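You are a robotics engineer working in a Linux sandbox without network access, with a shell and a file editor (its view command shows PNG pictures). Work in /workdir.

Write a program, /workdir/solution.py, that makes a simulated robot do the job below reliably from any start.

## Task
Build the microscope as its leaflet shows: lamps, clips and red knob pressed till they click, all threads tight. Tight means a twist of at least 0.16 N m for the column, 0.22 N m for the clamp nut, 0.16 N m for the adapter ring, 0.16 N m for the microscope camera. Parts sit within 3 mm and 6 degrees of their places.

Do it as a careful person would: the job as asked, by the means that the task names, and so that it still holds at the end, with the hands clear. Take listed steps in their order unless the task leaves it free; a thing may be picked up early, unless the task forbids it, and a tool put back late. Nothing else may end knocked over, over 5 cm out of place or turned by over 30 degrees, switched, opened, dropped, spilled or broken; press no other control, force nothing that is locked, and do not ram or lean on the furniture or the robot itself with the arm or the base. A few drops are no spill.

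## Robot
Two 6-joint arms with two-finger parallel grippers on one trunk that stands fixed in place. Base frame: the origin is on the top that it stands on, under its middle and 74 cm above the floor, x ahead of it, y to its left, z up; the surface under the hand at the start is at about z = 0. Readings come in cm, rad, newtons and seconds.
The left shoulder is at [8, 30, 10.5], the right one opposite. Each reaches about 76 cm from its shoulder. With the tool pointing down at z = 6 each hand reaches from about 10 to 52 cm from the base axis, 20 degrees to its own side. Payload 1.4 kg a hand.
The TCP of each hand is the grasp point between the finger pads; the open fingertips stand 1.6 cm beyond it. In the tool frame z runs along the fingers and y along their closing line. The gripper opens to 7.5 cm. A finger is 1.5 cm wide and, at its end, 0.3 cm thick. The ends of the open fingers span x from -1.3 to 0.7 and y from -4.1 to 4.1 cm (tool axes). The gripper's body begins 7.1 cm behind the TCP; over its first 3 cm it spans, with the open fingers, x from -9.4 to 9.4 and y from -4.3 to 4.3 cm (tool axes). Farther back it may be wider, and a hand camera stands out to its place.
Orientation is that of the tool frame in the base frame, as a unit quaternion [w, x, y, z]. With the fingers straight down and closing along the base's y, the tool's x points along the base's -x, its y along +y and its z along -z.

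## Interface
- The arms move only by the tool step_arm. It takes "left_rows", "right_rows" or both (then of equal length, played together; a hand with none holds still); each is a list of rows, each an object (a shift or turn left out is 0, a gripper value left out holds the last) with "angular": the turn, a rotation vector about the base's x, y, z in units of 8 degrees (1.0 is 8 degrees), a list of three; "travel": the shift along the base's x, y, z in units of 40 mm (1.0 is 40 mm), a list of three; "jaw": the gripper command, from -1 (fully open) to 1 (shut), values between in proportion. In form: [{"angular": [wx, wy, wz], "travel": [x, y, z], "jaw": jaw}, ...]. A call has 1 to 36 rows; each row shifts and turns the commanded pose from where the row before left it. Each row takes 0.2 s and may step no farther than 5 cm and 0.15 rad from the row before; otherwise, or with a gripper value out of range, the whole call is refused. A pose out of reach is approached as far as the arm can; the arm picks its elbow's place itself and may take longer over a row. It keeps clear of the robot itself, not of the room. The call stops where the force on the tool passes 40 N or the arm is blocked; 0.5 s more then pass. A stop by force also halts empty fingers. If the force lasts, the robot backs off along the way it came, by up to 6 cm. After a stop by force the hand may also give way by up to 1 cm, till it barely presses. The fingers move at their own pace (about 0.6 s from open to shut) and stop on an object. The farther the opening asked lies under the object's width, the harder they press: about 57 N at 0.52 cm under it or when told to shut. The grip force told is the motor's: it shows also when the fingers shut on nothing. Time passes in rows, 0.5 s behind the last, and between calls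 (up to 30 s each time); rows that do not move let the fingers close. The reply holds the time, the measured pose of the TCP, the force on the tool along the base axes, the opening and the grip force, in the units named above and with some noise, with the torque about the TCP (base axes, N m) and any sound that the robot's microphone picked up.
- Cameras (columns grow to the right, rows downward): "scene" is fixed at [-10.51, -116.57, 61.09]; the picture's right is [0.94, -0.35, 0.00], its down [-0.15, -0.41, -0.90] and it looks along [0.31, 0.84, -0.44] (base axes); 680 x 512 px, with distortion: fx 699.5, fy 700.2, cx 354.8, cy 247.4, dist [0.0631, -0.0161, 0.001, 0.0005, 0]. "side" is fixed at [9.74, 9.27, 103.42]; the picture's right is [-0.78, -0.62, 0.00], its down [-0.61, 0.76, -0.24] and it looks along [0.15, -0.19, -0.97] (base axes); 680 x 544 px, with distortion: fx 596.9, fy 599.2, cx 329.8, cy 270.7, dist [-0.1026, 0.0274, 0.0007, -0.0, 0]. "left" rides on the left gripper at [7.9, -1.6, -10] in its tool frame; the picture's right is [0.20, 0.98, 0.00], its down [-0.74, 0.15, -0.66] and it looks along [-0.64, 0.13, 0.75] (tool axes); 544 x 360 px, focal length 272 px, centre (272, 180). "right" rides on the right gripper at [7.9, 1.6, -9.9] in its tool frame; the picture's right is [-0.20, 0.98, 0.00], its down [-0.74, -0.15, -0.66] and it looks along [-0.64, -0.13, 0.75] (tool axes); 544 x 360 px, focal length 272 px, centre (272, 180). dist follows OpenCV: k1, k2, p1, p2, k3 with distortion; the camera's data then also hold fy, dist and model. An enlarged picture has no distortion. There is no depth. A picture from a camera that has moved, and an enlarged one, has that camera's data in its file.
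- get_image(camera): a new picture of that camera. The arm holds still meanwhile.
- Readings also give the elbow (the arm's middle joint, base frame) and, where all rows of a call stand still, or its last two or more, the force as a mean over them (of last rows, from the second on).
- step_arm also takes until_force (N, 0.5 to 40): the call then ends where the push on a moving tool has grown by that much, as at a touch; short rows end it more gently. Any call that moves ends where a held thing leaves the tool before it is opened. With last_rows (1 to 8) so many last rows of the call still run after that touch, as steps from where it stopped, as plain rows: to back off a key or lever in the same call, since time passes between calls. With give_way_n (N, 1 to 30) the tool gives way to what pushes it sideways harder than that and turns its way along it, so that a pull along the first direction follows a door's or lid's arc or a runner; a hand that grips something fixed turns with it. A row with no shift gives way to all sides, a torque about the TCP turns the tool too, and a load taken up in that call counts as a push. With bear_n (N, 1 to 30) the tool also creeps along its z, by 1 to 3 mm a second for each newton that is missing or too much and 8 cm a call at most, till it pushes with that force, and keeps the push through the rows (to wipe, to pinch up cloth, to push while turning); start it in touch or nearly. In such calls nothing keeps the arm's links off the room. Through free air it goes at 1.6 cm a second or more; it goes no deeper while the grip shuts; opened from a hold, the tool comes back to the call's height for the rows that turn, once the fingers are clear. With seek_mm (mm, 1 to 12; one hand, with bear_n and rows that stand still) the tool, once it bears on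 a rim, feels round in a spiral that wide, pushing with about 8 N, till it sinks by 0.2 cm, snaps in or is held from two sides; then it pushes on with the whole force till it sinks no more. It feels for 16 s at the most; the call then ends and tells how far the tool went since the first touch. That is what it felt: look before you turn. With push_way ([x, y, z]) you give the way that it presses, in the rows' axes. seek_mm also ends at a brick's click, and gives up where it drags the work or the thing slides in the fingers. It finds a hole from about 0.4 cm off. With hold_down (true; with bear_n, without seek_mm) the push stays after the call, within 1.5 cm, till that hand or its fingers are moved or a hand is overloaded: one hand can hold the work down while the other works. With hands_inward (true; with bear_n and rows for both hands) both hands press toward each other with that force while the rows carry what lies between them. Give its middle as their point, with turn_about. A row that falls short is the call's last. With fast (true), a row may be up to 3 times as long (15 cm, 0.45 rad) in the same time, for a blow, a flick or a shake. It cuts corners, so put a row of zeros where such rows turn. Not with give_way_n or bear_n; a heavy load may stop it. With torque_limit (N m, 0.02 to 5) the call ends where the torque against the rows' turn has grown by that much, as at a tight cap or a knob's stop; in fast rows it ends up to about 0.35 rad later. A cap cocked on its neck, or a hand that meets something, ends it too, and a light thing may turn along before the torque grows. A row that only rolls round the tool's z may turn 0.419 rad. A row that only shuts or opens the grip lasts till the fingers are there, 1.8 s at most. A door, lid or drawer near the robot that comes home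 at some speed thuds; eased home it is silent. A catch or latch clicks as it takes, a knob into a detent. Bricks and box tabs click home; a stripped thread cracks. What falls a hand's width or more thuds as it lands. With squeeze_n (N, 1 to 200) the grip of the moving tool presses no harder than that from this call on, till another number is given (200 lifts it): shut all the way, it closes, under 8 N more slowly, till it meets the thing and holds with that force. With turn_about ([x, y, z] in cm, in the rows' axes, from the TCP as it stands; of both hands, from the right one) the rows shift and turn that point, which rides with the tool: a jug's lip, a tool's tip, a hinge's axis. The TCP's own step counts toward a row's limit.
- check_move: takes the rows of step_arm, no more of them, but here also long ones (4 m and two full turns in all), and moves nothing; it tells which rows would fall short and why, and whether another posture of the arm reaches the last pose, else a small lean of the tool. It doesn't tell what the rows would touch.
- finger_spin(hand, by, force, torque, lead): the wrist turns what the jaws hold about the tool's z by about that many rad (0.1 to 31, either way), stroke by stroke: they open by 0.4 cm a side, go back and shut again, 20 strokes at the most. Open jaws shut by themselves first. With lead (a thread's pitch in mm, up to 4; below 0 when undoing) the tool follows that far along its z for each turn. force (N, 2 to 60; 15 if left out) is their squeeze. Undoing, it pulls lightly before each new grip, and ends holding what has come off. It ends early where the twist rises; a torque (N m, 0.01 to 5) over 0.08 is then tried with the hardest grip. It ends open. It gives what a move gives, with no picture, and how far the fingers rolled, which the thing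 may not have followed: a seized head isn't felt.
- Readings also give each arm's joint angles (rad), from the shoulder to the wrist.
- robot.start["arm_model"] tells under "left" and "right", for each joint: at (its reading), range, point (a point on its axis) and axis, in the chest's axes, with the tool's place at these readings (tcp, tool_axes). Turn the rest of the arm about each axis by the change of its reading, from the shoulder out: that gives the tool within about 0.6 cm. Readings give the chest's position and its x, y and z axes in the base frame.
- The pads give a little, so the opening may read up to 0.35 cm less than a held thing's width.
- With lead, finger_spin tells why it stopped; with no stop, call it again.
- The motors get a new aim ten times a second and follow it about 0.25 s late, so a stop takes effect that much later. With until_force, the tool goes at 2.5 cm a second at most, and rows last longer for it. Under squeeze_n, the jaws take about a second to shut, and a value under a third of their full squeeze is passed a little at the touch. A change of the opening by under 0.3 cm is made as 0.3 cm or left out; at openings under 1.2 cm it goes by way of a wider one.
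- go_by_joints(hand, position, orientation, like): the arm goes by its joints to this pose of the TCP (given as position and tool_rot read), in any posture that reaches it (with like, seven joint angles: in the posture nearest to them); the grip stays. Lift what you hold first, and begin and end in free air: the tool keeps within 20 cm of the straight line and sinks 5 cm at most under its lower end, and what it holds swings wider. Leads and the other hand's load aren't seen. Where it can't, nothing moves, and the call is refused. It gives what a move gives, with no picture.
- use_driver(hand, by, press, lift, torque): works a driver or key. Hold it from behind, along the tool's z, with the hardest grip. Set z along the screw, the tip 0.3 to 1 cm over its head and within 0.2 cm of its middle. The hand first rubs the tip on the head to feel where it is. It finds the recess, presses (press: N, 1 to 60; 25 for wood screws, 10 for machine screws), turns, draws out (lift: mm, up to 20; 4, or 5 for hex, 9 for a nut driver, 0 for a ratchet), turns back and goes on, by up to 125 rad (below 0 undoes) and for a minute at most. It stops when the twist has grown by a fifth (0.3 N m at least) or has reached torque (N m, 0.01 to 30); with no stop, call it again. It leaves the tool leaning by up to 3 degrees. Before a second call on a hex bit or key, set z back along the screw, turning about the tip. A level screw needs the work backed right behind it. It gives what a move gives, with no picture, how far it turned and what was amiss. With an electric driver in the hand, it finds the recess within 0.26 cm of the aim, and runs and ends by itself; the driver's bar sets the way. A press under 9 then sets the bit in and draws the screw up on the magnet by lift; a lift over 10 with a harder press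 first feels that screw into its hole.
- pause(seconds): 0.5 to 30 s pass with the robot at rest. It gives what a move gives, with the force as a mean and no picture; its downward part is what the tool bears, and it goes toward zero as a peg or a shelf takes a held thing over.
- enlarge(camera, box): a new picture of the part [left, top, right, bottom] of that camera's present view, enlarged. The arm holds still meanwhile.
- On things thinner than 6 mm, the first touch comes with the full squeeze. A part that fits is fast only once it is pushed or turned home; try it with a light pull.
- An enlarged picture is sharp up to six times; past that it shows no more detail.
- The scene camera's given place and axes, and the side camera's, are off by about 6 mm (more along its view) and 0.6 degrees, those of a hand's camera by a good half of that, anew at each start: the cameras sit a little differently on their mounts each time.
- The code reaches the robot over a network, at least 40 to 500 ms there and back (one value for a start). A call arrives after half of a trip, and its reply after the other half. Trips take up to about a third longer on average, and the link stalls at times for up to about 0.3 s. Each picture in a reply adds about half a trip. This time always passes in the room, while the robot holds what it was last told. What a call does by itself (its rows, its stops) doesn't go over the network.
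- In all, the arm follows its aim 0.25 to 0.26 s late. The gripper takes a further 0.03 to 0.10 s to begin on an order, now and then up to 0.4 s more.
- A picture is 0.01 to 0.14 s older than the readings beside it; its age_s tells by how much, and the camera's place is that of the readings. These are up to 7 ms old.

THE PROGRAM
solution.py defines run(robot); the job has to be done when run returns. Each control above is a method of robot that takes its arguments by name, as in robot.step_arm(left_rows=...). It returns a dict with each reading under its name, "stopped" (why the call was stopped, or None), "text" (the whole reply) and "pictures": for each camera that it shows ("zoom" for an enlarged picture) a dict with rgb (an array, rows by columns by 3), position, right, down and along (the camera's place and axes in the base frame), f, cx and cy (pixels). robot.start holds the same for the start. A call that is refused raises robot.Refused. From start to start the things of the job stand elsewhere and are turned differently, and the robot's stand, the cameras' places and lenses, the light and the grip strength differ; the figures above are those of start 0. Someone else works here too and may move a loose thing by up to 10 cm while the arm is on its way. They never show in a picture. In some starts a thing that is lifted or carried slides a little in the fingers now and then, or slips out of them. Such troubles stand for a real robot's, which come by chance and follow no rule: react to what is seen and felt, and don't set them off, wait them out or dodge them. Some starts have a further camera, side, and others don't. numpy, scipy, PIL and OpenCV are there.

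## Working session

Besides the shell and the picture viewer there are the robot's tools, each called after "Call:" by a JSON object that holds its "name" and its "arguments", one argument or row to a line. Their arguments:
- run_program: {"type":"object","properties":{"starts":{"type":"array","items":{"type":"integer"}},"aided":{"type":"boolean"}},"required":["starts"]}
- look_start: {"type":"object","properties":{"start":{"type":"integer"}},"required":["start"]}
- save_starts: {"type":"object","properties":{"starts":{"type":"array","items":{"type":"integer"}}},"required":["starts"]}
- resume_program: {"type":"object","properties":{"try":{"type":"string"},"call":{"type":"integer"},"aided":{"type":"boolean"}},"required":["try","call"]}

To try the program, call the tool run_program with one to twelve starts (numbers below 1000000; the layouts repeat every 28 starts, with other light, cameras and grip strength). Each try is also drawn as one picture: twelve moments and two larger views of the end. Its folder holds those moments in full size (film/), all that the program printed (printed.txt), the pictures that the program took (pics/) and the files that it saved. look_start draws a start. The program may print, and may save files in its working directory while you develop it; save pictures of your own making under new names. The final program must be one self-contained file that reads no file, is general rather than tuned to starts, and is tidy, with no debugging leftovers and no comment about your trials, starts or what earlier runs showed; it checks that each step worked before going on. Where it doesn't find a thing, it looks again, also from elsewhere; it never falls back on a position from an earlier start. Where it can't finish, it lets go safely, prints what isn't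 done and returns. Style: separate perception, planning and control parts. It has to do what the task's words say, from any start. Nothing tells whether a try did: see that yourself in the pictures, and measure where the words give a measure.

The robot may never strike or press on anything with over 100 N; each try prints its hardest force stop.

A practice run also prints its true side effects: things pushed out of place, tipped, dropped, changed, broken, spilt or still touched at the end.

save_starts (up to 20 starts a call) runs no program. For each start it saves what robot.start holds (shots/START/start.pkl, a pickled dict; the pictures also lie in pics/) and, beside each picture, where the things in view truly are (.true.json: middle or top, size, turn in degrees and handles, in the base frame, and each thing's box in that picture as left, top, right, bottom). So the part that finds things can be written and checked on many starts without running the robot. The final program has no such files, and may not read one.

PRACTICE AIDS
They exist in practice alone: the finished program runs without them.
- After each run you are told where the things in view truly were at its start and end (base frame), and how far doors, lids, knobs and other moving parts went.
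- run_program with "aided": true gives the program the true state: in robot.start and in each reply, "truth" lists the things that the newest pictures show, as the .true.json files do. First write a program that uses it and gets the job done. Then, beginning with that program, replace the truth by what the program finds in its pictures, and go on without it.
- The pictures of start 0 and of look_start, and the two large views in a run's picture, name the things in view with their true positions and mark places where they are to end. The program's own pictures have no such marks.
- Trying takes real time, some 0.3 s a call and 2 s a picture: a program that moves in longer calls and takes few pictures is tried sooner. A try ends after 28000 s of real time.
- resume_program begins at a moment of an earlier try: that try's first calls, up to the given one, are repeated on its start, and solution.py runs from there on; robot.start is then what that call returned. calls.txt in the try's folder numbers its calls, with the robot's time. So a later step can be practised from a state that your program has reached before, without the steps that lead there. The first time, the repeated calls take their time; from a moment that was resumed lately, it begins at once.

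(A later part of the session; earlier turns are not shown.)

```bash
cd /workdir && cat src/a_geometry.py src/b_solids.py
```

```text
import re
from copy import copy
from functools import lru_cache

import cv2
import numpy as np
from scipy.sparse.csgraph import dijkstra
from scipy.spatial import ConvexHull, cKDTree
from scipy.spatial.transform import Rotation

# =====================================================================================
# Geometry.  Lengths in cm, angles in rad; a pose is a 4 x 4 matrix.
# =====================================================================================

EX, EY, EZ = np.eye(3)
DEG = np.pi / 180


def unit(v):
    v = np.asarray(v, float)
    return v / (np.linalg.norm(v, axis=-1, keepdims=True) + 1e-12)


def rot(v):
    """Rotation matrix of a rotation vector."""
    return cv2.Rodrigues(np.asarray(v, float).reshape(3, 1))[0]


def rotvec(m):
    return Rotation.from_matrix(m[:3, :3]).as_rotvec()


def pose(position=(0, 0, 0), turn=None):
    t = np.eye(4)
    t[:3, 3] = position
    if turn is not None:
        t[:3, :3] = turn
    return t


def upright(x, y, z=0.0, yaw=0.0):
    return pose((x, y, z), rot(EZ * yaw))


def inv(t):
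    return pose(-t[:3, :3].T @ t[:3, 3], t[:3, :3].T)


def apply(t, points):
    return np.asarray(points, float) @ t[:3, :3].T + t[:3, 3]


def shifted(t, by):
    return pose(t[:3, 3] + by, t[:3, :3])


def turned(t, turn, about):
    """The pose t after a turn (rotation vector) about a point."""
    r = rot(turn)
    return pose(about + r @ (t[:3, 3] - about), r @ t[:3, :3])


def twist(x):
    """The pose of a small shift x[:3] and turn x[3:]."""
    return pose(x[:3], rot(x[3:]))


def untwist(t):
    return np.r_[t[:3, 3], rotvec(t)]


def carry(t):
    """The 6 x 6 matrix that takes a twist out of the frame t."""
    r, (x, y, z) = t[:3, :3], t[:3, 3]
    return np.block([[r, np.array([[0, -z, y], [z, 0, -x], [-y, x, 0]]) @ r], [np.zeros((3, 3)), r]])


def frame_along(a, b):
    """A frame at a whose z points to b."""
    z = unit(np.subtract(b, a))
    x = unit(np.cross(EY if abs(z[1]) < 0.9 else EX, z))
    return pose(a, np.array([x, np.cross(z, x), z]).T)


def blend(a, b, s):
    return pose(a[:3, 3] + s * (b[:3, 3] - a[:3, 3]),
                rot(s * rotvec(b[:3, :3] @ a[:3, :3].T)) @ a[:3, :3])


def gap(a, b):
    """Distance and angle between two poses."""
    return np.linalg.norm(a[:3, 3] - b[:3, 3]), np.linalg.norm(rotvec(a[:3, :3] @ b[:3, :3].T))


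def yaw_of(t):
    return np.arctan2(t[1, 0], t[0, 0])


def tilt_of(t):
    return np.arccos(np.clip(t[2, 2], -1, 1))


def wrap(a, period=2 * np.pi):
    return (a + period / 2) % period - period / 2


def tool_turn(heading, lean=0.0, roll=0.0):
    """Tool axes with the fingers down, leaning toward the heading, the camera on the near side."""
    return rot(EZ * heading) @ rot(EY * (np.pi - lean)) @ rot(EZ * roll)


# =====================================================================================
# Arm kinematics.  Joints: base, shoulder, elbow, wrist pitch, wrist yaw, wrist roll.
# =====================================================================================

SIDE = {"left": 1.0, "right": -1.0}
OTHER = {"left": "right", "right": "left"}
JOINT_LOW = np.array([-2.583, -1.536, 0.035, -1.536, 0.035, -2.059])
JOINT_HIGH = np.array([3.019, 2.059, 3.054, 1.536, 3.107, 2.059])
SHOULDER_OUT, SHOULDER_UP, UPPER_ARM, WRIST_LINK = 2.0, 10.5, 26.4, 7.4
FOREARM, FOREARM_BEND = np.hypot(24.5, 6.0), np.arctan2(6.0, 24.5)
TCP_FROM_WRIST = np.array([4.4, 0.0, 16.63])


def arm_foot(hand):
    return np.array([6.0, 30.0 * SIDE[hand], 0.0])


def chain(hand, q):
    """Tool pose, and a point on each joint's axis and the axis itself."""
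    s = -SIDE[hand]
    plane = rot(EZ * s * q[0])
    out, across = plane[:, 0], plane[:, 1]

    def along(angle):
        return out * np.sin(angle) + EZ * np.cos(angle)

    shoulder = arm_foot(hand) + SHOULDER_OUT * out + SHOULDER_UP * EZ
    elbow = shoulder + UPPER_ARM * along(q[1])
    wrist = elbow + FOREARM * along(q[1] + q[2] - FOREARM_BEND)
    pitch = q[1] + q[2] + q[3]
    knuckle = wrist + WRIST_LINK * along(pitch)
    r5 = plane @ rot(EY * pitch) @ rot(EX * s * (q[4] - np.pi / 2))
    r6 = r5 @ rot(EZ * s * q[5])
    points = np.array([arm_foot(hand), shoulder, elbow, wrist, knuckle, knuckle])
    axes = np.array([s * EZ, across, across, across, s * r5[:, 0], s * r5[:, 2]])
    return pose(knuckle + r6 @ TCP_FROM_WRIST, r6), points, axes


def joints_for(hand, tool):
    """Joint angles for a tool pose, or None where the arm is too short."""
    s = -SIDE[hand]
    r = tool[:3, :3]
    knuckle = tool[:3, 3] - r @ TCP_FROM_WRIST - arm_foot(hand)
    heading = np.arctan2(knuckle[1], knuckle[0])
    m = rot(-EZ * heading) @ r
    pitch = np.arctan2(m[0, 2], m[2, 2]) % (2 * np.pi)
    swing = -np.arcsin(np.clip(m[1, 2], -1, 1))
    roll = np.arctan2(m[1, 0], m[1, 1])
    out = np.hypot(knuckle[0], knuckle[1]) - SHOULDER_OUT - WRIST_LINK * np.sin(pitch)
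    up = knuckle[2] - SHOULDER_UP - WRIST_LINK * np.cos(pitch)
    c = (out * out + up * up - UPPER_ARM ** 2 - FOREARM ** 2) / (2 * UPPER_ARM * FOREARM)
    if abs(c) >= 1:
        return None
    bend = np.arccos(c)
    shoulder = np.arctan2(out, up) - np.arctan2(FOREARM * np.sin(bend), UPPER_ARM + FOREARM * c)
    elbow = bend + FOREARM_BEND
    return np.array([s * heading, shoulder, elbow, pitch - shoulder - elbow, np.pi / 2 + s * swing, s * roll])


def joint_room(q):
    """How far the joints are from their ends."""
    return -1.0 if q is None else min((q - JOINT_LOW).min(), (JOINT_HIGH - q).min())


def gravity_torques(hand, q):
    """The torque (N m) that the arm's weight puts on each joint."""
    tool, points, axes = chain(hand, q)
    middles = np.array([(points[1] + points[2]) / 2, (points[2] + points[3]) / 2, points[3], points[4],
                        points[4] + 5 * tool[:3, 2]])
    weights = np.array([1.2, 1.0, 0.45, 0.4, 0.6])[:, None] * 0.0981
    return np.array([axes[j] @ np.cross((weights * (middles - points[j]))[max(j - 1, 0):].sum(0), -EZ)
                     for j in range(6)])


def weight_torques(hand, q):
    """The torque (N m) on each joint from a weight of one newton at the TCP."""
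    tool, points, axes = chain(hand, q)
    return (axes * np.cross(tool[:3, 3] - points, -EZ)).sum(1) / 100
from a_geometry import *

# =====================================================================================
# Solids: what parts and hands are made of.  Each can be hit by rays, tells its
# distance from points, and lists the edges that an eye at some place would see.
# =====================================================================================

BLACK, SLATE, WHITE, STEEL = (58, 58, 58), (78, 80, 84), (222, 217, 203), (178, 180, 178)
RED, BLUE, BRASS, WOOD = (205, 70, 55), (50, 120, 200), (200, 160, 50), (178, 152, 122)


class Solid:
    def moved(self, place):
        twin = copy(self)
        twin.frame, twin.middle = place @ self.frame, apply(place, self.middle)
        return twin


class Lathe(Solid):
    """A turned solid.  Its profile (r, z) runs outward, up and inward again."""

    def __init__(self, profile, colour, at=(0, 0, 0), turn=None, paint=None):
        self.frame = pose(at, turn)
        self.profile = p = np.array(profile, float)
        self.start, self.step = p[:-1], np.diff(p, axis=0)
        self.normal = unit(self.step[:, ::-1] * (1, -1))
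        self.colour = np.array([(paint or {}).get(i, colour) for i in range(len(p) - 1)], float)
        low, high = p[:, 1].min(), p[:, 1].max()
        self.middle = apply(self.frame, (0, 0, (low + high) / 2))
        self.reach = np.hypot(p[:, 0].max(), (high - low) / 2)

    def hit(self, eye, rays):
        """Length along each ray to the surface, and the normal and colour there."""
        r0, z0 = self.start.T[:, :, None]
        dr, dz = self.step.T[:, :, None]
        dz = np.where(np.abs(dz) < 1e-3, 1e-3, dz)
        slope = dr / dz
        level = r0 + slope * (eye[2] - z0)
        a = rays[:, 0] ** 2 + rays[:, 1] ** 2 - (slope * rays[:, 2]) ** 2
        b = rays[:, :2] @ eye[:2] - level * slope * rays[:, 2]
        c = eye[0] ** 2 + eye[1] ** 2 - level ** 2
        with np.errstate(invalid="ignore", divide="ignore"):
            root = np.sqrt(b * b - a * c)
            t = np.stack([(-b - root) / a, (-b + root) / a])
            s = (eye[2] + t * rays[:, 2] - z0) / dz
            t = np.where((s >= 0) & (s <= 1) & (t > 0), t, np.inf).min(0)
        face, t = t.argmin(0), t.min(0)
        outward = unit((eye + np.where(np.isfinite(t), t, 0)[:, None] * rays)[:, :2])
        return t, np.c_[outward * self.normal[face, :1], self.normal[face, 1]], self.colour[face]

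    def distance(self, points):
        p = np.c_[np.hypot(points[:, 0], points[:, 1]), points[:, 2]][:, None] - self.start
        s = np.clip((p * self.step).sum(2) / (self.step ** 2).sum(1), 0, 1)
        d = np.linalg.norm(p - s[..., None] * self.step, axis=2).min(1)
        with np.errstate(invalid="ignore", divide="ignore"):
            s = p[..., 1] / self.step[:, 1]
            crossings = ((p[..., 1] > 0) != (p[..., 1] > self.step[:, 1])) & (s * self.step[:, 0] > p[..., 0])
        return np.where(crossings.sum(1) % 2 == 1, -d, d)

    def edges(self, eye, spacing):
        """Points on rims and outlines, and the edges' directions there."""
        points, tangents = [], []
        for r, z in np.unique(self.profile[self.profile[:, 0] > 0.05], axis=0):
            count = int(np.clip(2 * np.pi * r / spacing, 8, 400))
            a = (np.arange(count) + 0.5) * 2 * np.pi / count
            points.append(np.c_[r * np.cos(a), r * np.sin(a), np.full(count, z)])
            tangents.append(np.c_[-np.sin(a), np.cos(a), np.zeros(count)])
        away, bearing = np.hypot(eye[0], eye[1]), np.arctan2(eye[1], eye[0])
        for (r, z), (dr, dz), (nr, nz) in zip(self.start, self.step, self.normal):
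            c = (r - nz / nr * (eye[2] - z)) / (away + 1e-9) if nr > 0.2 else 2.0
            count = int(round(np.hypot(dr, dz) / spacing))
            if abs(c) < 1 and count:
                s = (np.arange(count) + 0.5) / count
                for a in (bearing - np.arccos(c), bearing + np.arccos(c)):
                    out = np.array([np.cos(a), np.sin(a), 0])
                    points.append(np.outer(r + s * dr, out) + np.outer(z + s * dz, EZ))
                    tangents.append(np.tile(unit(dr * out + dz * EZ), (count, 1)))
        return np.vstack(points), np.vstack(tangents)

    def skin(self, spacing):
        """Points all over the surface."""
        points = []
        for start, step in zip(self.start, self.step):
            for s in np.linspace(0, 1, 2 + int(np.hypot(*step) / spacing)):
                r, z = start + s * step
                a = np.linspace(0, 2 * np.pi, 1 + int(np.ceil(2 * np.pi * r / spacing)), endpoint=False)
                points.append(np.c_[r * np.cos(a), r * np.sin(a), np.full(len(a), z)])
        return np.vstack(points)


class Hull(Solid):
    """A convex solid with flat faces."""

    def __init__(self, corners, colour):
        self.frame = np.eye(4)
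        self.corners = corners = np.array(corners, float)
        hull = ConvexHull(corners)
        self.triangles = corners[hull.simplices]
        self.planes = np.unique(hull.equations.round(6), axis=0)
        self.colour = np.array(colour, float)
        self.middle = (corners.min(0) + corners.max(0)) / 2
        self.reach = np.linalg.norm(corners - self.middle, axis=1).max()
        normals = hull.equations[:, :3]
        self.lines = [(*corners[np.delete(hull.simplices[i], k)], normals[i], normals[j])
                      for i, beside in enumerate(hull.neighbors) for k, j in enumerate(beside)
                      if j > i and normals[i] @ normals[j] < 0.99999]

    def hit(self, eye, rays):
        slope = self.planes[:, :3] @ rays.T
        t = -(self.planes @ np.r_[eye, 1])[:, None] / np.where(np.abs(slope) < 1e-12, 1e-12, slope)
        enter = np.where(slope <= -1e-12, t, -np.inf)
        face, enter, leave = enter.argmax(0), enter.max(0), np.where(slope > -1e-12, t, np.inf).min(0)
        return (np.where((enter < leave) & (enter > 0), enter, np.inf), self.planes[face, :3],
                np.tile(self.colour, (len(rays), 1)))

    def distance(self, points):
        return (points @ self.planes[:, :3].T + self.planes[:, 3]).max(1)

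    def edges(self, eye, spacing):
        points, tangents = [np.zeros((0, 3))], [np.zeros((0, 3))]
        for a, b, first, second in self.lines:
            facing = int(first @ (eye - a) > 0) + int(second @ (eye - a) > 0)
            count = int(np.linalg.norm(b - a) / spacing + 0.7)
            if count and (facing == 1 or facing == 2 and first @ second < 0.8):
                points.append(a + np.outer((np.arange(count) + 0.5) / count, b - a))
                tangents.append(np.tile(unit(b - a), (count, 1)))
        return np.vstack(points), np.vstack(tangents)

    def skin(self, spacing):
        points = []
        for a, b, c in self.triangles:
            n = 1 + int(max(np.linalg.norm(b - a), np.linalg.norm(c - a), np.linalg.norm(c - b)) / spacing * 1.5)
            points += [a + (b - a) * i / n + (c - a) * j / n for i in range(n + 1) for j in range(n + 1 - i)]
        points = np.array(points)
        first = np.unique(np.round(points / spacing), axis=0, return_index=True)[1]
        return np.vstack([self.corners, points[first]])


def box(x, y, z, colour):
    return Hull([(a, b, c) for a in x for b in y for c in z], colour)


def slab(x, y, z, corner, colour, bevel=0.0):
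    """A box with rounded upright edges."""
    arc = np.linspace(0, np.pi / 2, 5)
    levels = [(z[0], corner), (z[1] - bevel, corner), (z[1], corner - bevel)][:3 if bevel else 2]
    return Hull([(a + sa * (r * np.cos(t) - corner), b + sb * (r * np.sin(t) - corner), c)
                 for a, sa in zip(x, (-1, 1)) for b, sb in zip(y, (-1, 1)) for t in arc for c, r in levels], colour)


def rod(radius, z, colour, at=(0, 0), bevel=0.0):
    top = [(radius, z[1] - bevel), (radius - bevel, z[1])] if bevel else [(radius, z[1])]
    return Lathe([(0, z[0]), (radius, z[0]), *top, (0, z[1])], colour, (*at, 0))


def tube(bore, radius, z, colour, at=(0, 0), bevel=0.0):
    top = [(bore + bevel, z[1]), (bore, z[1] - bevel)] if bevel else [(bore, z[1])]
    return Lathe([(bore, z[0]), (radius, z[0]), (radius, z[1]), *top, (bore, z[0])], colour, (*at, 0))


def wire(a, b, radius, colour):
    length, frame = np.linalg.norm(np.subtract(b, a)), frame_along(a, b)
    return Lathe([(0, 0), (radius, 0), (radius, length), (0, length)], colour, a, frame[:3, :3])


class Shape:
    """Solids that move together."""

    def __init__(self, *solids):
        self.solids = solids
        middles = np.array([s.middle for s in solids])
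        reaches = np.array([s.reach for s in solids])[:, None]
        self.middle = ((middles - reaches).min(0) + (middles + reaches).max(0)) / 2
        self.reach = (np.linalg.norm(middles - self.middle, axis=1) + reaches[:, 0]).max()
        self.skins = {}

    def skin(self, spacing=0.5):
        if spacing not in self.skins:
            points = np.vstack([apply(s.frame, s.skin(spacing)) for s in self.solids])
            self.skins[spacing] = points[np.unique(np.round(points / spacing * 2), axis=0, return_index=True)[1]]
        return self.skins[spacing]

    def distance(self, place, points, limit):
        """Least distance from the points; anything beyond the limit is told as the limit."""
        points = points[np.linalg.norm(points - apply(place, self.middle), axis=1) < self.reach + limit]
        points, least = apply(inv(place), points), limit
        for solid in self.solids if len(points) else ():
            near = points[np.linalg.norm(points - solid.middle, axis=1) < solid.reach + least]
            if len(near):
                least = min(least, solid.distance(apply(inv(solid.frame), near)).min())
        return least

    def edges(self, place, eye, spacing):
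        points, tangents = [], []
        for solid in self.solids:
            p, t = solid.edges(apply(inv(place @ solid.frame), eye), spacing)
            points.append(apply(solid.frame, p))
            tangents.append(t @ solid.frame[:3, :3].T)
        return np.vstack(points), np.vstack(tangents)


def cast(things, eye, rays):
    """Follow unit rays into (shape, place) pairs: length, index of the thing hit (or -1), lit colour."""
    length, which, colour = np.full(len(rays), np.inf), np.full(len(rays), -1), np.zeros((len(rays), 3))

    def toward(middle, reach, among):
        offset = middle - eye
        slack = offset @ offset - reach * reach
        return among if slack <= 0 else among[rays[among] @ offset > np.sqrt(slack)]

    for index, (shape, place) in enumerate(things):
        bundle = toward(apply(place, shape.middle), shape.reach, np.arange(len(rays)))
        for solid in shape.solids if len(bundle) else ():
            some = toward(apply(place, solid.middle), solid.reach, bundle)
            if len(some):
                frame = place @ solid.frame
                t, normal, paint = solid.hit(apply(inv(frame), eye), rays[some] @ frame[:3, :3])
                nearer = t < length[some]
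                light = 0.62 + 0.38 * (normal[nearer] @ frame[2, :3])
                some = some[nearer]
                length[some], which[some], colour[some] = t[nearer], index, paint[nearer] * light[:, None]
    return length, which, colour


def share_seen(eye, points, things):
    """The part of some points that no thing hides from an eye."""
    depth = np.linalg.norm(points - eye, axis=1)
    return (cast(things, eye, (points - eye) / depth[:, None])[0] > depth - 0.3).mean()
```

```bash
cd /workdir && cat src/c_kit.py
```

```text
from b_solids import *

# =====================================================================================
# The kit.  Each part's origin is where its main axis meets its seat; z is up, and
# seen from the front of the microscope x points right and y away.
# =====================================================================================

COLUMN_AT, STAGE_AT, KNOB_AT = (0.0, 7.5), (0.0, -2.5), (5.8, -8.5)
CLIPS_AT, LAMPS_AT = ((-2.2, 1.8), (2.2, 1.8)), ((-5.8, 4.2), (5.8, 4.2))
TRAY_LAMPS, TRAY_CLIPS = ((-7.25, 2.25), (-2.5, 2.25)), ((2.5, 3.25), (7.0, 3.25))
TRAY_WASHER, TRAY_PLATE, TRAY_MONITOR, TRAY_COLUMN = (-6.2, -5.4), (2.0, -7.0), (3.0, 8.4), (-7.15, 8.1)
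ARM_LENGTH = 10.0

SHAPES = {
    "base": Shape(
        slab((-8, 8), (-11, 11), (0.48, 2.0), 1.49, WHITE, 0.18),
        tube(3.05, 3.57, (2.0, 2.3), SLATE, STAGE_AT, 0.14),
        rod(1.7, (2.0, 2.58), STEEL, COLUMN_AT, 0.05), rod(0.48, (2.58, 4.05), STEEL, COLUMN_AT, 0.1),
        rod(0.8, (2.0, 2.28), STEEL, KNOB_AT), rod(0.3, (2.28, 3.32), STEEL, KNOB_AT, 0.12),
        *[tube(0.32, 0.8, (2.0, 3.19), BLACK, at, 0.12) for at in LAMPS_AT],
        *[tube(0.22, 0.6, (2.0, 2.87), STEEL, at, 0.1) for at in CLIPS_AT]),
    "tray": Shape(
        slab((-9.5, 9.5), (-10, 10), (0, 0.6), 0.3, WOOD),
        *[tube(0.35, 0.8, (0.6, 1.9), WOOD, at) for at in TRAY_LAMPS],
        *[tube(0.25, 0.59, (0.6, 1.6), WOOD, at) for at in TRAY_CLIPS],
        rod(1.05, (0.6, 1.5), WOOD, TRAY_WASHER), rod(2.1, (0.6, 1.5), WOOD, TRAY_PLATE)),
    "knob": Shape(rod(1.11, (0, 1.67), RED, bevel=0.14)),
    "plate": Shape(rod(2.99, (0, 0.56), BLACK)),
    "clip": Shape(
        rod(0.58, (0, 1.24), STEEL, bevel=0.1), rod(0.2, (-0.7, 0), STEEL),
        Hull([(x, y, z + dz) for x in (-0.36, 0.36) for y, z in ((-0.4, 0.17), (-4.19, -0.12)) for dz in (-0.01, 0)],
             STEEL)),
    "lamp": Shape(
        rod(0.74, (0, 2.4), BLACK, bevel=0.14), rod(0.3, (-1.0, 0), BRASS), rod(0.26, (2.4, 4.61), BLACK),
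        wire((0, 0, 4.61), (0, -0.3, 5.02), 0.26, BLACK), wire((0, -0.3, 5.02), (0, -1.0, 5.31), 0.26, BLACK),
        Lathe([(0, 0), (0.45, 0), (0.74, 0.29), (0.74, 1.98), (0.6, 1.98), (0, 1.98)], BLACK, (0, -1.0, 5.31),
              rot(EX * 120 * DEG), paint={4: WHITE})),
    "column": Shape(Lathe([(0, 0), (1.41, 0), (1.41, 4.97), (1.0, 4.97), (1.0, 17.98), (0.7, 18.28), (0.38, 18.28),
                           (0.38, 19.86), (0.3, 19.98), (0, 19.98)], STEEL)),
    "collar": Shape(tube(1.05, 1.78, (0, 1.18), BLUE)),
    "lamp bracket": Shape(
        tube(1.04, 1.7, (0, 1.96), SLATE), box((-1.0, 1.0), (-6.8, -1.4), (0, 1.12), SLATE),
        Lathe([(2.28, 0), (3.3, 0), (3.3, 0.95), (3.0, 0.95), (2.86, 0.78), (2.86, 0.28), (2.28, 0.28), (2.28, 0)],
              SLATE, (0, -ARM_LENGTH, 0))),
    "spacer": Shape(tube(1.04, 1.5, (0, 4.47), BLACK)),
    "ring light": Shape(Lathe([(1.5, 0), (2.8, 0), (2.8, 2.19), (2.5, 2.19), (2.1, 2.19), (1.8, 2.19), (1.5, 1.88),
                               (1.5, 0)], WHITE, paint={3: BLACK})),
    "focus arm": Shape(
        tube(1.04, 1.8, (0, 3.96), WHITE), box((-1.48, 1.48), (-7.75, -1.55), (0, 2.93), WHITE),
        tube(1.94, 2.6, (0, 2.96), WHITE, (0, -ARM_LENGTH), 0.17),
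        *[Lathe([(0, 1.48), (1.31, 1.48), (1.31, 2.65), (1.16, 2.8), (0, 2.8)], BLACK, (0, -4.5, 1.48),
                rot(EY * s * np.pi / 2)) for s in (-1, 1)]),
    "screen bracket": Shape(
        tube(1.04, 1.7, (0, 1.56), BLACK), box((1.3, 15.43), (-1.15, 1.15), (0, 0.66), BLACK),
        *[box((3.5, 15.43), y, (0.66, 1.76), BLACK) for y in ((-1.15, -0.74), (0.74, 1.15))],
        *[box(x, (-1.15, 1.15), (0.66, 1.76), BLACK) for x in ((3.5, 3.92), (15.02, 15.43))]),
    "washer": Shape(tube(0.45, 1.5, (0, 0.28), BRASS)),
    "nut": Shape(Lathe([(0, 0), (1.19, 0), (1.19, 0.8), (1.8, 0.8), (1.8, 2.08), (1.6, 2.28), (0, 2.28)], BLACK)),
    "lens": Shape(Lathe([(0, 0), (1.5, 0), (1.5, 1.0), (1.9, 1.42), (1.9, 1.86), (1.9, 2.08), (1.9, 5.97), (2.2, 5.97),
                         (2.2, 6.48), (1.71, 6.48), (1.71, 8.89), (1.21, 8.89), (1.21, 9.34), (1.09, 9.46),
                         (0.9, 9.46), (0, 9.46)], BLACK,
                        paint={4: BRASS, 6: STEEL, 7: STEEL, 8: STEEL, 11: STEEL, 12: STEEL, 13: STEEL})),
    "adapter": Shape(Lathe([(0, 0), (1.8, 0), (1.8, 1.78), (1.21, 1.78), (1.21, 2.23), (1.09, 2.35), (0.9, 2.35),
                            (0, 2.35)], STEEL, paint={6: BLACK})),
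    "camera": Shape(
        rod(1.58, (0, 0.95), BLACK), slab((-2.32, 2.32), (-2.32, 2.32), (0.95, 4.18), 0.3, BLUE),
        *[box((-1.7, 1.7), (0.6 * k - 0.11, 0.6 * k + 0.11), (4.18, 4.2), BLACK) for k in np.arange(-2.5, 3)]),
    "monitor": Shape(box((-5.45, 5.45), (-0.7, 0.7), (0, 7.15), STEEL),
                     box((-4.98, 4.98), (-0.72, -0.7), (1.75, 6.75), BLACK)),
}


# How the parts on the tray stand on it, and how the others lie on the table: yaw and its range either way.
ON_TRAY = {
    "plate": upright(*TRAY_PLATE, 1.5), "washer": upright(*TRAY_WASHER, 1.5), "column": upright(*TRAY_COLUMN, 0.6),
    "monitor": upright(*TRAY_MONITOR, 0.8),
    **{f"lamp {i + 1}": upright(*at, 1.9) for i, at in enumerate(TRAY_LAMPS)},
    **{f"clip {i + 1}": upright(*at, 1.6) for i, at in enumerate(TRAY_CLIPS)}}
ON_TABLE = {"base": (-90, 24), "tray": (-90, 24), "focus arm": (-90, 30), "lamp bracket": (-90, 30),
            "screen bracket": (-90, 36), "ring light": (0, 0), "lens": (0, 0), "camera": (0, 87), "collar": (0, 0),
            "knob": (0, 0), "spacer": (0, 0), "nut": (0, 0), "adapter": (0, 0)}
SHAPES["full tray"] = Shape(*SHAPES["tray"].solids, *[
    solid.moved(ON_TRAY[name]) for name in ("plate", "washer", "lamp 1", "lamp 2")
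    for solid in SHAPES[name.rstrip(" 12")].solids])


def kind(name):
    return name.rstrip(" 12")


def shape_of(name):
    return SHAPES[kind(name)]


# =====================================================================================
# The robot's own shape.  Hand parts are in the tool frame.
# =====================================================================================

OPEN = 7.5
FINGER_TIP = [(0.61, 0, 1.44), (0.61, 0.29, 1.44), (-0.57, 0, 1.44), (-0.57, 0.29, 1.44)]
FINGER_WAIST = [(0.5, 0.04, -0.84), (0.5, 0.73, -0.84), (-2.53, 0.04, -0.84), (-2.53, 0.45, -0.84)]
FINGER_ROOT = [(0.71, 0.38, -5.7), (0.71, 2.49, -5.7), (-7.17, 0.44, -5.7), (-7.17, 1.68, -5.7)]
CAMERA_MOUNT = {
    "left": pose((7.896, -1.64, -10.035), Rotation.from_matrix(np.transpose(
        [(0.203, 0.9792, 0), (-0.7385, 0.1531, -0.6566), (-0.643, 0.1332, 0.7542)])).as_matrix()),
    "right": pose((7.901, 1.629, -9.914), Rotation.from_matrix(np.transpose(
        [(-0.2027, 0.9792, 0), (-0.7385, -0.1529, -0.6567), (-0.6431, -0.1331, 0.7542)])).as_matrix())}
LINK_RADIUS = 3.6


def camera_stalk(hand):
    return np.array([(-1.6, -0.5 * SIDE[hand], -13.0), (8.9, -1.8 * SIDE[hand], -11.1)])


@lru_cache(64)
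def fingers_shape(opening):
    return Shape(*[Hull((np.array(corners) + (0, opening / 2, 0)) * (1, side, 1), BLACK) for side in (-1, 1)
                   for corners in (FINGER_TIP + FINGER_WAIST, FINGER_WAIST + FINGER_ROOT)])


@lru_cache(64)
def palm_shape(opening):
    half = max(4.7, opening / 2 + 2.6)
    return Shape(box((-9.4, 0.9), (-half, half), (-8.5, -5.3), BLACK), rod(2.9, (-19.5, -8.5), BLACK, (-4.4, 0)),
                 box((-9.4, -7.3), (-2, 2), (-11.5, -8.5), BLACK))


@lru_cache(2)
def camera_shape(hand):
    root, end = camera_stalk(hand)
    return Shape(wire(root, end, 0.7, BLACK), wire(end - (1.5, 0, 0), end + (1.5, 0, 0), 1.8, BLACK))


@lru_cache(8)
def link_shape(length):
    return Shape(rod(LINK_RADIUS, (-3, length + 3), BLACK))


def link_things(hand, q):
    """The links of an arm as (shape, place) pairs."""
    points = chain(hand, q)[1][:5]
    return [(link_shape(round(np.linalg.norm(b - a))), frame_along(a, b)) for a, b in zip(points, points[1:])]
```

```bash
cd /workdir && cat src/d_sight.py src/e_belief.py
```

```text
from c_kit import *

# =====================================================================================
# Perception, part 1: pictures, and shapes fitted to their edges.
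# =====================================================================================


class View:
    """One picture of a hand's camera."""

    def __init__(self, picture, hand, camera, hidden_by=()):
        self.rgb, self.hand, self.camera, self.hidden_by = picture["rgb"], hand, camera, list(hidden_by)
        self.f, self.centre = float(picture["f"]), np.array([picture["cx"], picture["cy"]]) - 0.5
        self.size = np.array(self.rgb.shape[1::-1])
        self.tone = cv2.GaussianBlur(np.log(self.rgb.astype(np.float32) + 25), (0, 0), 0.8)
        self.level = cv2.GaussianBlur(self.rgb.astype(np.float32) / 255, (0, 0), 0.7)

    def reduced(self, times):
        small = cv2.resize(self.rgb, None, fx=1 / times, fy=1 / times, interpolation=cv2.INTER_AREA)
        cx, cy = (self.centre + 0.5) / times
        return View(dict(rgb=small, f=self.f / times, cx=cx, cy=cy), self.hand, self.camera, self.hidden_by)

    def project(self, points):
        c = apply(inv(self.camera), points)
        return self.centre + self.f * c[..., :2] / np.maximum(c[..., 2:], 1e-3)

    def rays(self, pixels):
        return unit(np.c_[(pixels - self.centre) / self.f, np.ones(len(pixels))]) @ self.camera[:3, :3].T

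    def inside(self, pixels, margin=2):
        return ((pixels > margin) & (pixels < self.size - 1 - margin)).all(-1)

    def sample(self, pixels, image=None):
        image = self.tone if image is None else image
        flat = pixels.reshape(-1, 2).astype(np.float32)
        padded = np.vstack([flat, np.zeros((-len(flat) % 1024 or 1024, 2), np.float32)]).reshape(-1, 1024, 2)
        values = cv2.remap(image, padded, None, cv2.INTER_LINEAR, borderMode=cv2.BORDER_REPLICATE)
        return values.reshape(padded.size // 2, -1)[:len(flat)].reshape(*pixels.shape[:-1], values[0, 0].size)

    def motion(self, place, points):
        """How the pixels of a thing's points move with a twist of the thing: (point, 2, 6)."""
        local = inv(self.camera) @ place
        c = apply(local, points)
        slope = np.zeros((len(c), 2, 3))
        slope[:, 0, 0] = slope[:, 1, 1] = 1
        slope[:, :, 2] = -c[:, :2] / c[:, 2:]
        slope = (slope * self.f / c[:, 2, None, None]) @ local[:3, :3]
        return np.concatenate([slope, np.cross(points[:, None], slope)], axis=2)

    def pixel_size(self, point):
        """The length that a pixel spans at a point."""
        return max(apply(inv(self.camera), point)[2], 5.0) / self.f


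class Outline:
    """The edges of a shape that should show in a view, with the colour step expected at each."""

    def __init__(self, view, shape, place, around=(), most=300, rim_only=False):
        eye, scale = view.camera[:3, 3], view.pixel_size(apply(place, shape.middle))
        points, tangents = shape.edges(place, eye, 3.0 * scale)
        keep = np.flatnonzero(view.inside(view.project(apply(place, points)), 4))
        keep = keep[thinned(len(keep), 3 * most)]
        points, tangents = points[keep], tangents[keep]
        world = apply(place, points)
        pixels = view.project(world)
        normals = unit(view.project(world + 0.01 * tangents @ place[:3, :3].T) - pixels)[:, ::-1] * (1, -1)
        probes = np.vstack([pixels + k * normals for k in (0, -1.2, 1.2, -2.6, 2.6)])
        things = [(shape, place), *around, *view.hidden_by]
        length, which, colour = (a.reshape(5, len(points), *a.shape[1:]) for a in cast(things, eye, view.rays(probes)))
        depth = np.linalg.norm(world - eye, axis=1)
        covered = (which[1:] > 0) & (length[1:] < depth - 0.3 - 6 * scale)
        seen = (length[0] > depth - 0.06 - 2 * scale) & ~covered.any(0)
        tone = np.log(colour + 25)
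        step = tone[2] - tone[1]
        steady = (np.abs(tone[3] - tone[1]).max(1) < 0.12) & (np.abs(tone[4] - tone[2]).max(1) < 0.12)
        free = (which[1] < 0) != (which[2] < 0)
        dark = np.where((which[1] < 0)[:, None], colour[2], colour[1]).max(1) < 90
        step[free] = np.where(dark[free, None], np.where(which[1, free] < 0, -0.5, 0.5)[:, None], 0)
        strength = np.linalg.norm(step, axis=1)
        jump = np.abs(np.minimum(length[1], 1e3) - np.minimum(length[2], 1e3)) > 0.6 + 12 * scale
        plain = free if rim_only else free | (strength > 0.2) | jump & (strength > 0.1)
        keep = np.flatnonzero(seen & steady & plain)
        keep = keep[thinned(len(keep), most)]
        self.view, self.points, self.normals = view, points[keep], normals[keep]
        self.firm = (free | (np.abs(colour[2] - colour[1]).max(1) > 40))[keep]
        self.step = np.where((strength[keep] > 0.45)[:, None], unit(step[keep]), 0)

    def strength(self, change):
        return np.where(self.step.any(1), np.maximum((change * self.step).sum(-1), 0), np.linalg.norm(change, axis=-1))

    def response(self, pixels, width=1.0):
        """How well, from 0 to 1, the picture shows each edge at these pixels (..., edge, 2), give or take a width."""
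        across = 0.8 * width * self.normals
        change = self.strength(self.view.sample(pixels + across) - self.view.sample(pixels - across))
        return np.minimum(change / (0.2 * width ** 0.3), 1)

    def match(self, pixels, span):
        """For each edge the offset along its normal of the likeliest step in the picture (nan if none)."""
        offsets = np.arange(-np.ceil(span) - 1, np.ceil(span) + 1.01, 0.5)
        spots = pixels + offsets[:, None, None] * self.normals
        along, level = self.normals[:, ::-1] * (1, -1), self.view.level
        r = self.strength(sum(self.view.sample(spots + k * along + 0.8 * self.normals, level)
                              - self.view.sample(spots + k * along - 0.8 * self.normals, level) for k in (-1, 0, 1)) / 3)
        peak = (r[1:-1] >= r[:-2]) & (r[1:-1] > r[2:]) & (r[1:-1] > 0.022)
        near = np.exp(-0.5 * (offsets[1:-1, None] / (0.6 * span + 0.5)) ** 2)
        merit = np.where(peak, np.sqrt(np.minimum(r[1:-1], 0.25)) * near, 0)
        best, column = merit.argmax(0) + 1, np.arange(len(pixels))
        a, b, c = r[best - 1, column], r[best, column], r[best + 1, column]
        found = offsets[best] + 0.25 * (a - c) / np.minimum(a - 2 * b + c, -1e-9)
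        return np.where(merit.max(0) > 0, found, np.nan)


def thinned(count, most):
    return np.linspace(0, count - 1, min(count, most)).astype(int)


class Fit:
    """A shape's place as a picture shows it, starting from a guess and the guess's covariance.

    place is the result, information and pull its weight and gradient as twists of the shape, share the part
    of its edges that were found, and surprise how far it lies from the guess in standard deviations."""

    def __init__(self, view, shape, guess, doubt, around=(), rim_only=False):
        self.view, self.place, self.share, self.count, self.surprise = view, guess, 0.0, 0, 0.0
        scale = view.pixel_size(apply(guess, shape.middle))
        self.tolerance = max(1.0, 0.04 / scale)
        left = self.hunt(shape, doubt, around, rim_only)
        outline = Outline(view, shape, self.place, around, 150, rim_only)
        if len(outline.points) < 12:
            return
        weight = np.linalg.inv(doubt + 1e-9 * np.eye(6))
        slopes = np.einsum("ni,nij->nj", outline.normals, view.motion(self.place, outline.points))
        span = min(2.5 * np.sqrt(np.einsum("ni,ij,nj->n", slopes, left, slopes).max()), 14)
        for span in np.geomspace(max(span, 3 * self.tolerance), 2 * self.tolerance, 3 if span < 7 else 5):
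            outline = Outline(view, shape, self.place, around, 300, rim_only)
            if len(outline.points) < 12:
                return
            offsets = outline.match(view.project(apply(self.place, outline.points)), span)
            slopes = np.einsum("ni,nij->nj", outline.normals, view.motion(self.place, outline.points))
            found, offsets = np.isfinite(offsets), np.nan_to_num(offsets)
            away, x = untwist(inv(guess) @ self.place), np.zeros(6)
            for width in (0.6, 0.4, 0.3, 0.3):
                w = found / (1 + ((offsets - slopes @ x) / (width * span)) ** 2) ** 2 / (0.45 * span) ** 2
                self.information = slopes.T @ (slopes * w[:, None])
                x = np.linalg.solve(self.information + weight, slopes.T @ (w * offsets) - weight @ away)
            self.place, misses = self.place @ twist(x), offsets - slopes @ x
        self.pull, self.count = slopes.T @ (w * misses), len(misses)
        self.share = np.average(found & (np.abs(misses) < self.tolerance), weights=0.2 + 0.8 * outline.firm)
        self.surprise = np.sqrt((away + x) @ weight @ (away + x))
        self.blur(shape, scale)

    def hunt(self, shape, doubt, around, rim_only):
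        """Try the outline at the places that the doubt allows, from coarse to fine; tells the doubt that is left."""
        for _ in range(4):
            values, vectors = np.linalg.eigh(doubt)
            root = vectors * np.sqrt(np.maximum(values, 0))
            outline = Outline(self.view, shape, self.place, around, 100, rim_only)
            if len(outline.points) < 12:
                break
            slopes = np.einsum("ni,nij->nj", outline.normals, self.view.motion(self.place, outline.points)) @ root
            _, gains, ways = np.linalg.svd(slopes / np.sqrt(len(slopes)), full_matrices=False)
            if gains[0] < 1.3 * self.tolerance:
                break
            step = 1.3
            while np.prod(1 + 2 * np.floor(3.2 * gains / step)) > 9000:
                step *= 1.15
            counts = np.floor(3.2 * gains / step)
            grid = np.stack(np.meshgrid(*[np.arange(-n, n + 1) * step / gain for n, gain in zip(counts, gains + 1e-9)]), -1)
            grid = grid.reshape(-1, 6)[(grid.reshape(-1, 6) ** 2).sum(1) < 13]
            twists = grid @ ways @ root.T
            turns = Rotation.from_rotvec(twists[:, 3:]).as_matrix()
            pixels = self.view.project(apply(self.place, outline.points @ turns.transpose(0, 2, 1) + twists[:, None, :3]))
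            merit = outline.response(pixels, max(1.0, 0.55 * step)).mean(1) - 0.008 * (grid ** 2).sum(1)
            self.place = self.place @ twist(twists[merit.argmax()])
            root = root @ ways.T * np.minimum(1, 0.6 * step / (gains + 1e-9))
            doubt = root @ root.T
        return doubt

    def blur(self, shape, scale):
        """Allow for errors that all edges share: those of the shape's measures and of the picture's sharpness."""
        sight = shape.middle - apply(inv(self.place), self.view.camera[:3, 3])
        slack = np.hypot(0.012, 0.12 * scale)
        floor = np.diag(np.repeat([slack, 1.3 * slack / shape.reach], 3) ** 2)
        floor[:3, :3] += np.outer(sight, sight) * (1.3 * slack / shape.reach) ** 2
        about = carry(pose(shape.middle))
        soften = np.linalg.inv(np.eye(6) + self.information @ about @ floor @ about.T)
        self.information, self.pull = soften @ self.information, soften @ self.pull
from d_sight import *

# =====================================================================================
# Perception, part 2: one Kalman filter over the arms' errors and the places of things.
# =====================================================================================


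def spread(shift, turn):
    """Covariance of a twist from standard deviations (cm, degrees), each one number or three."""
    return np.diag(np.r_[np.broadcast_to(shift, 3), np.broadcast_to(turn, 3) * DEG] ** 2)


class ArmError:
    """True joint angles less read ones: offsets, sag under weight, play, and a rest that drifts with posture."""

    DRIFT = np.array([0.05, 0.05, 0.05, 0.08, 0.08, 0.08]) * DEG
    DOUBT = np.r_[np.array([1.2, 1.5, 1.5, 2.0, 2.0, 2.0, 0.1, 0.15, 0.5, 0.5, 0.1, 0.05, 0.05]) * DEG, DRIFT]
    FREE_JOINTS = [0, 4, 5]

    def __init__(self, hand):
        self.hand, self.q, self.side_of_play = hand, None, np.zeros(6)
        self.x = np.zeros(len(self.DOUBT))

    def terms(self, q):
        eye = np.eye(6)
        return np.c_[eye, np.diag(gravity_torques(self.hand, q))[:, 1:5],
                     np.diag(-self.side_of_play)[:, self.FREE_JOINTS], eye]

    def true_joints(self, q=None):
        q = self.q if q is None else q
        return q + self.terms(q) @ self.x

    def read_joints(self, true):
        q = true - self.terms(true) @ self.x
        return true - self.terms(q) @ self.x

    def slopes(self):
        _, points, axes = chain(self.hand, self.true_joints())
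        return np.c_[np.cross(points, axes), axes].T @ self.terms(self.q)


class Belief:
    """Frames hang on each other, on the table (None) or on a wrist (the hand's name)."""

    def __init__(self):
        self.cov, self.slots = np.zeros((0, 0)), {}
        self.local, self.parent = {}, {}
        self.errors = {hand: ArmError(hand) for hand in SIDE}
        self.opening = dict.fromkeys(SIDE, OPEN)
        for hand in SIDE:
            self.renew(hand, np.diag(ArmError.DOUBT ** 2))
            self.put(hand + " fingers", np.eye(4), spread(0.04, 0.1), hand)
            self.put(hand + " eye", CAMERA_MOUNT[hand], spread((0.19, 0.19, 0.42), 0.25), hand)

    def renew(self, name, cov):
        if name not in self.slots:
            self.slots[name] = slice(len(self.cov), len(self.cov) + len(cov))
            self.cov = np.pad(self.cov, (0, len(cov)))
        slot = self.slots[name]
        self.cov[slot], self.cov[:, slot] = 0, 0
        self.cov[slot, slot] = cov

    def put(self, name, local, doubt, parent=None):
        """Set a frame afresh on its parent."""
        self.renew(name, doubt)
        self.local[name], self.parent[name] = local, parent

    def hang(self, name, parent):
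        """Hang a frame on another parent where it is."""
        change = self.slopes(name, parent)
        self.local[name], self.parent[name] = inv(self.place(parent)) @ self.place(name), parent
        slot = self.slots[name]
        self.cov[slot] = change @ self.cov
        self.cov[:, slot] = self.cov @ change.T

    def loosen(self, name, doubt):
        self.cov[self.slots[name], self.slots[name]] += doubt

    def forget(self, name):
        self.local.pop(name, None)

    def knows(self, name):
        return name in self.local

    def names(self):
        return [name for name in self.local if kind(name) in SHAPES]

    def root(self, name):
        """The thing on the table, or the hand, that a frame hangs on in the end."""
        while name not in SIDE and self.parent[name] is not None:
            name = self.parent[name]
        return name

    def held(self, hand):
        return [name for name in self.names() if self.root(name) == hand]

    def things(self, leave_out=()):
        return [(shape_of(name), self.place(name)) for name in self.names() if name not in leave_out]

    def hand_things(self, hand, tool=None, opening=None):
        tool = self.place(hand + " fingers") if tool is None else tool
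        opening = round(self.opening[hand] if opening is None else opening, 1)
        return [(fingers_shape(opening), tool), (palm_shape(opening), tool)]

    def arm_things(self, hand, q=None):
        q = self.errors[hand].true_joints() if q is None else q
        tool = chain(hand, q)[0]
        return [*self.hand_things(hand, tool), (camera_shape(hand), tool), *link_things(hand, q)]

    def place(self, name):
        if name is None:
            return np.eye(4)
        if name in SIDE:
            return chain(name, self.errors[name].true_joints())[0]
        return self.place(self.parent[name]) @ self.local[name]

    def world_slopes(self, name):
        slopes = np.zeros((6, len(self.cov)))
        while name is not None and name not in SIDE:
            slopes[:, self.slots[name]] = carry(self.place(name))
            name = self.parent[name]
        if name is not None:
            slopes[:, self.slots[name]] = self.errors[name].slopes()
        return slopes

    def slopes(self, name, seen_from):
        """How the state moves a frame against another one, as a twist of the first."""
        return carry(inv(self.place(name))) @ (self.world_slopes(name) - self.world_slopes(seen_from))

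    def doubt(self, name, seen_from):
        slopes = self.slopes(name, seen_from)
        return slopes @ self.cov @ slopes.T

    def read_joints(self, hand, q):
        error = self.errors[hand]
        if error.q is not None and np.abs(q - error.q).max() < 0.0015:
            return
        if error.q is not None:
            error.side_of_play = np.clip(error.side_of_play + (q - error.q) / (0.15 * DEG), -1, 1)
            kept = np.exp(-np.abs(q - error.q) / 0.25 - np.abs(q - error.q).max() / 0.6)
            rows = np.arange(self.slots[hand].stop - 6, self.slots[hand].stop)
            error.x[-6:] *= kept
            self.cov[rows] *= kept[:, None]
            self.cov[:, rows] *= kept
            self.cov[rows, rows] += (1 - kept ** 2) * ArmError.DRIFT ** 2 + (q != error.q) * 0.0003 ** 2
        error.q = q

    def shift(self, x):
        for name, slot in self.slots.items():
            if name in SIDE:
                self.errors[name].x += x[slot]
            elif name in self.local:
                self.local[name] = self.local[name] @ twist(x[slot])

    def fuse(self, name, seen_from, relative, information, pull=np.zeros(6)):
        """Take in a measurement of a frame's place in another frame."""
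        total = np.zeros(len(self.cov))
        for _ in range(3):
            slopes = self.slopes(name, seen_from)
            miss = untwist(inv(self.place(name)) @ self.place(seen_from) @ relative) + slopes @ total
            gain = self.cov @ slopes.T @ np.linalg.inv(np.eye(6) + information @ slopes @ self.cov @ slopes.T)
            step = gain @ (information @ miss + pull) - total
            self.shift(step)
            total += step
        self.cov = self.cov - gain @ information @ slopes @ self.cov
        self.cov = (self.cov + self.cov.T) / 2
```

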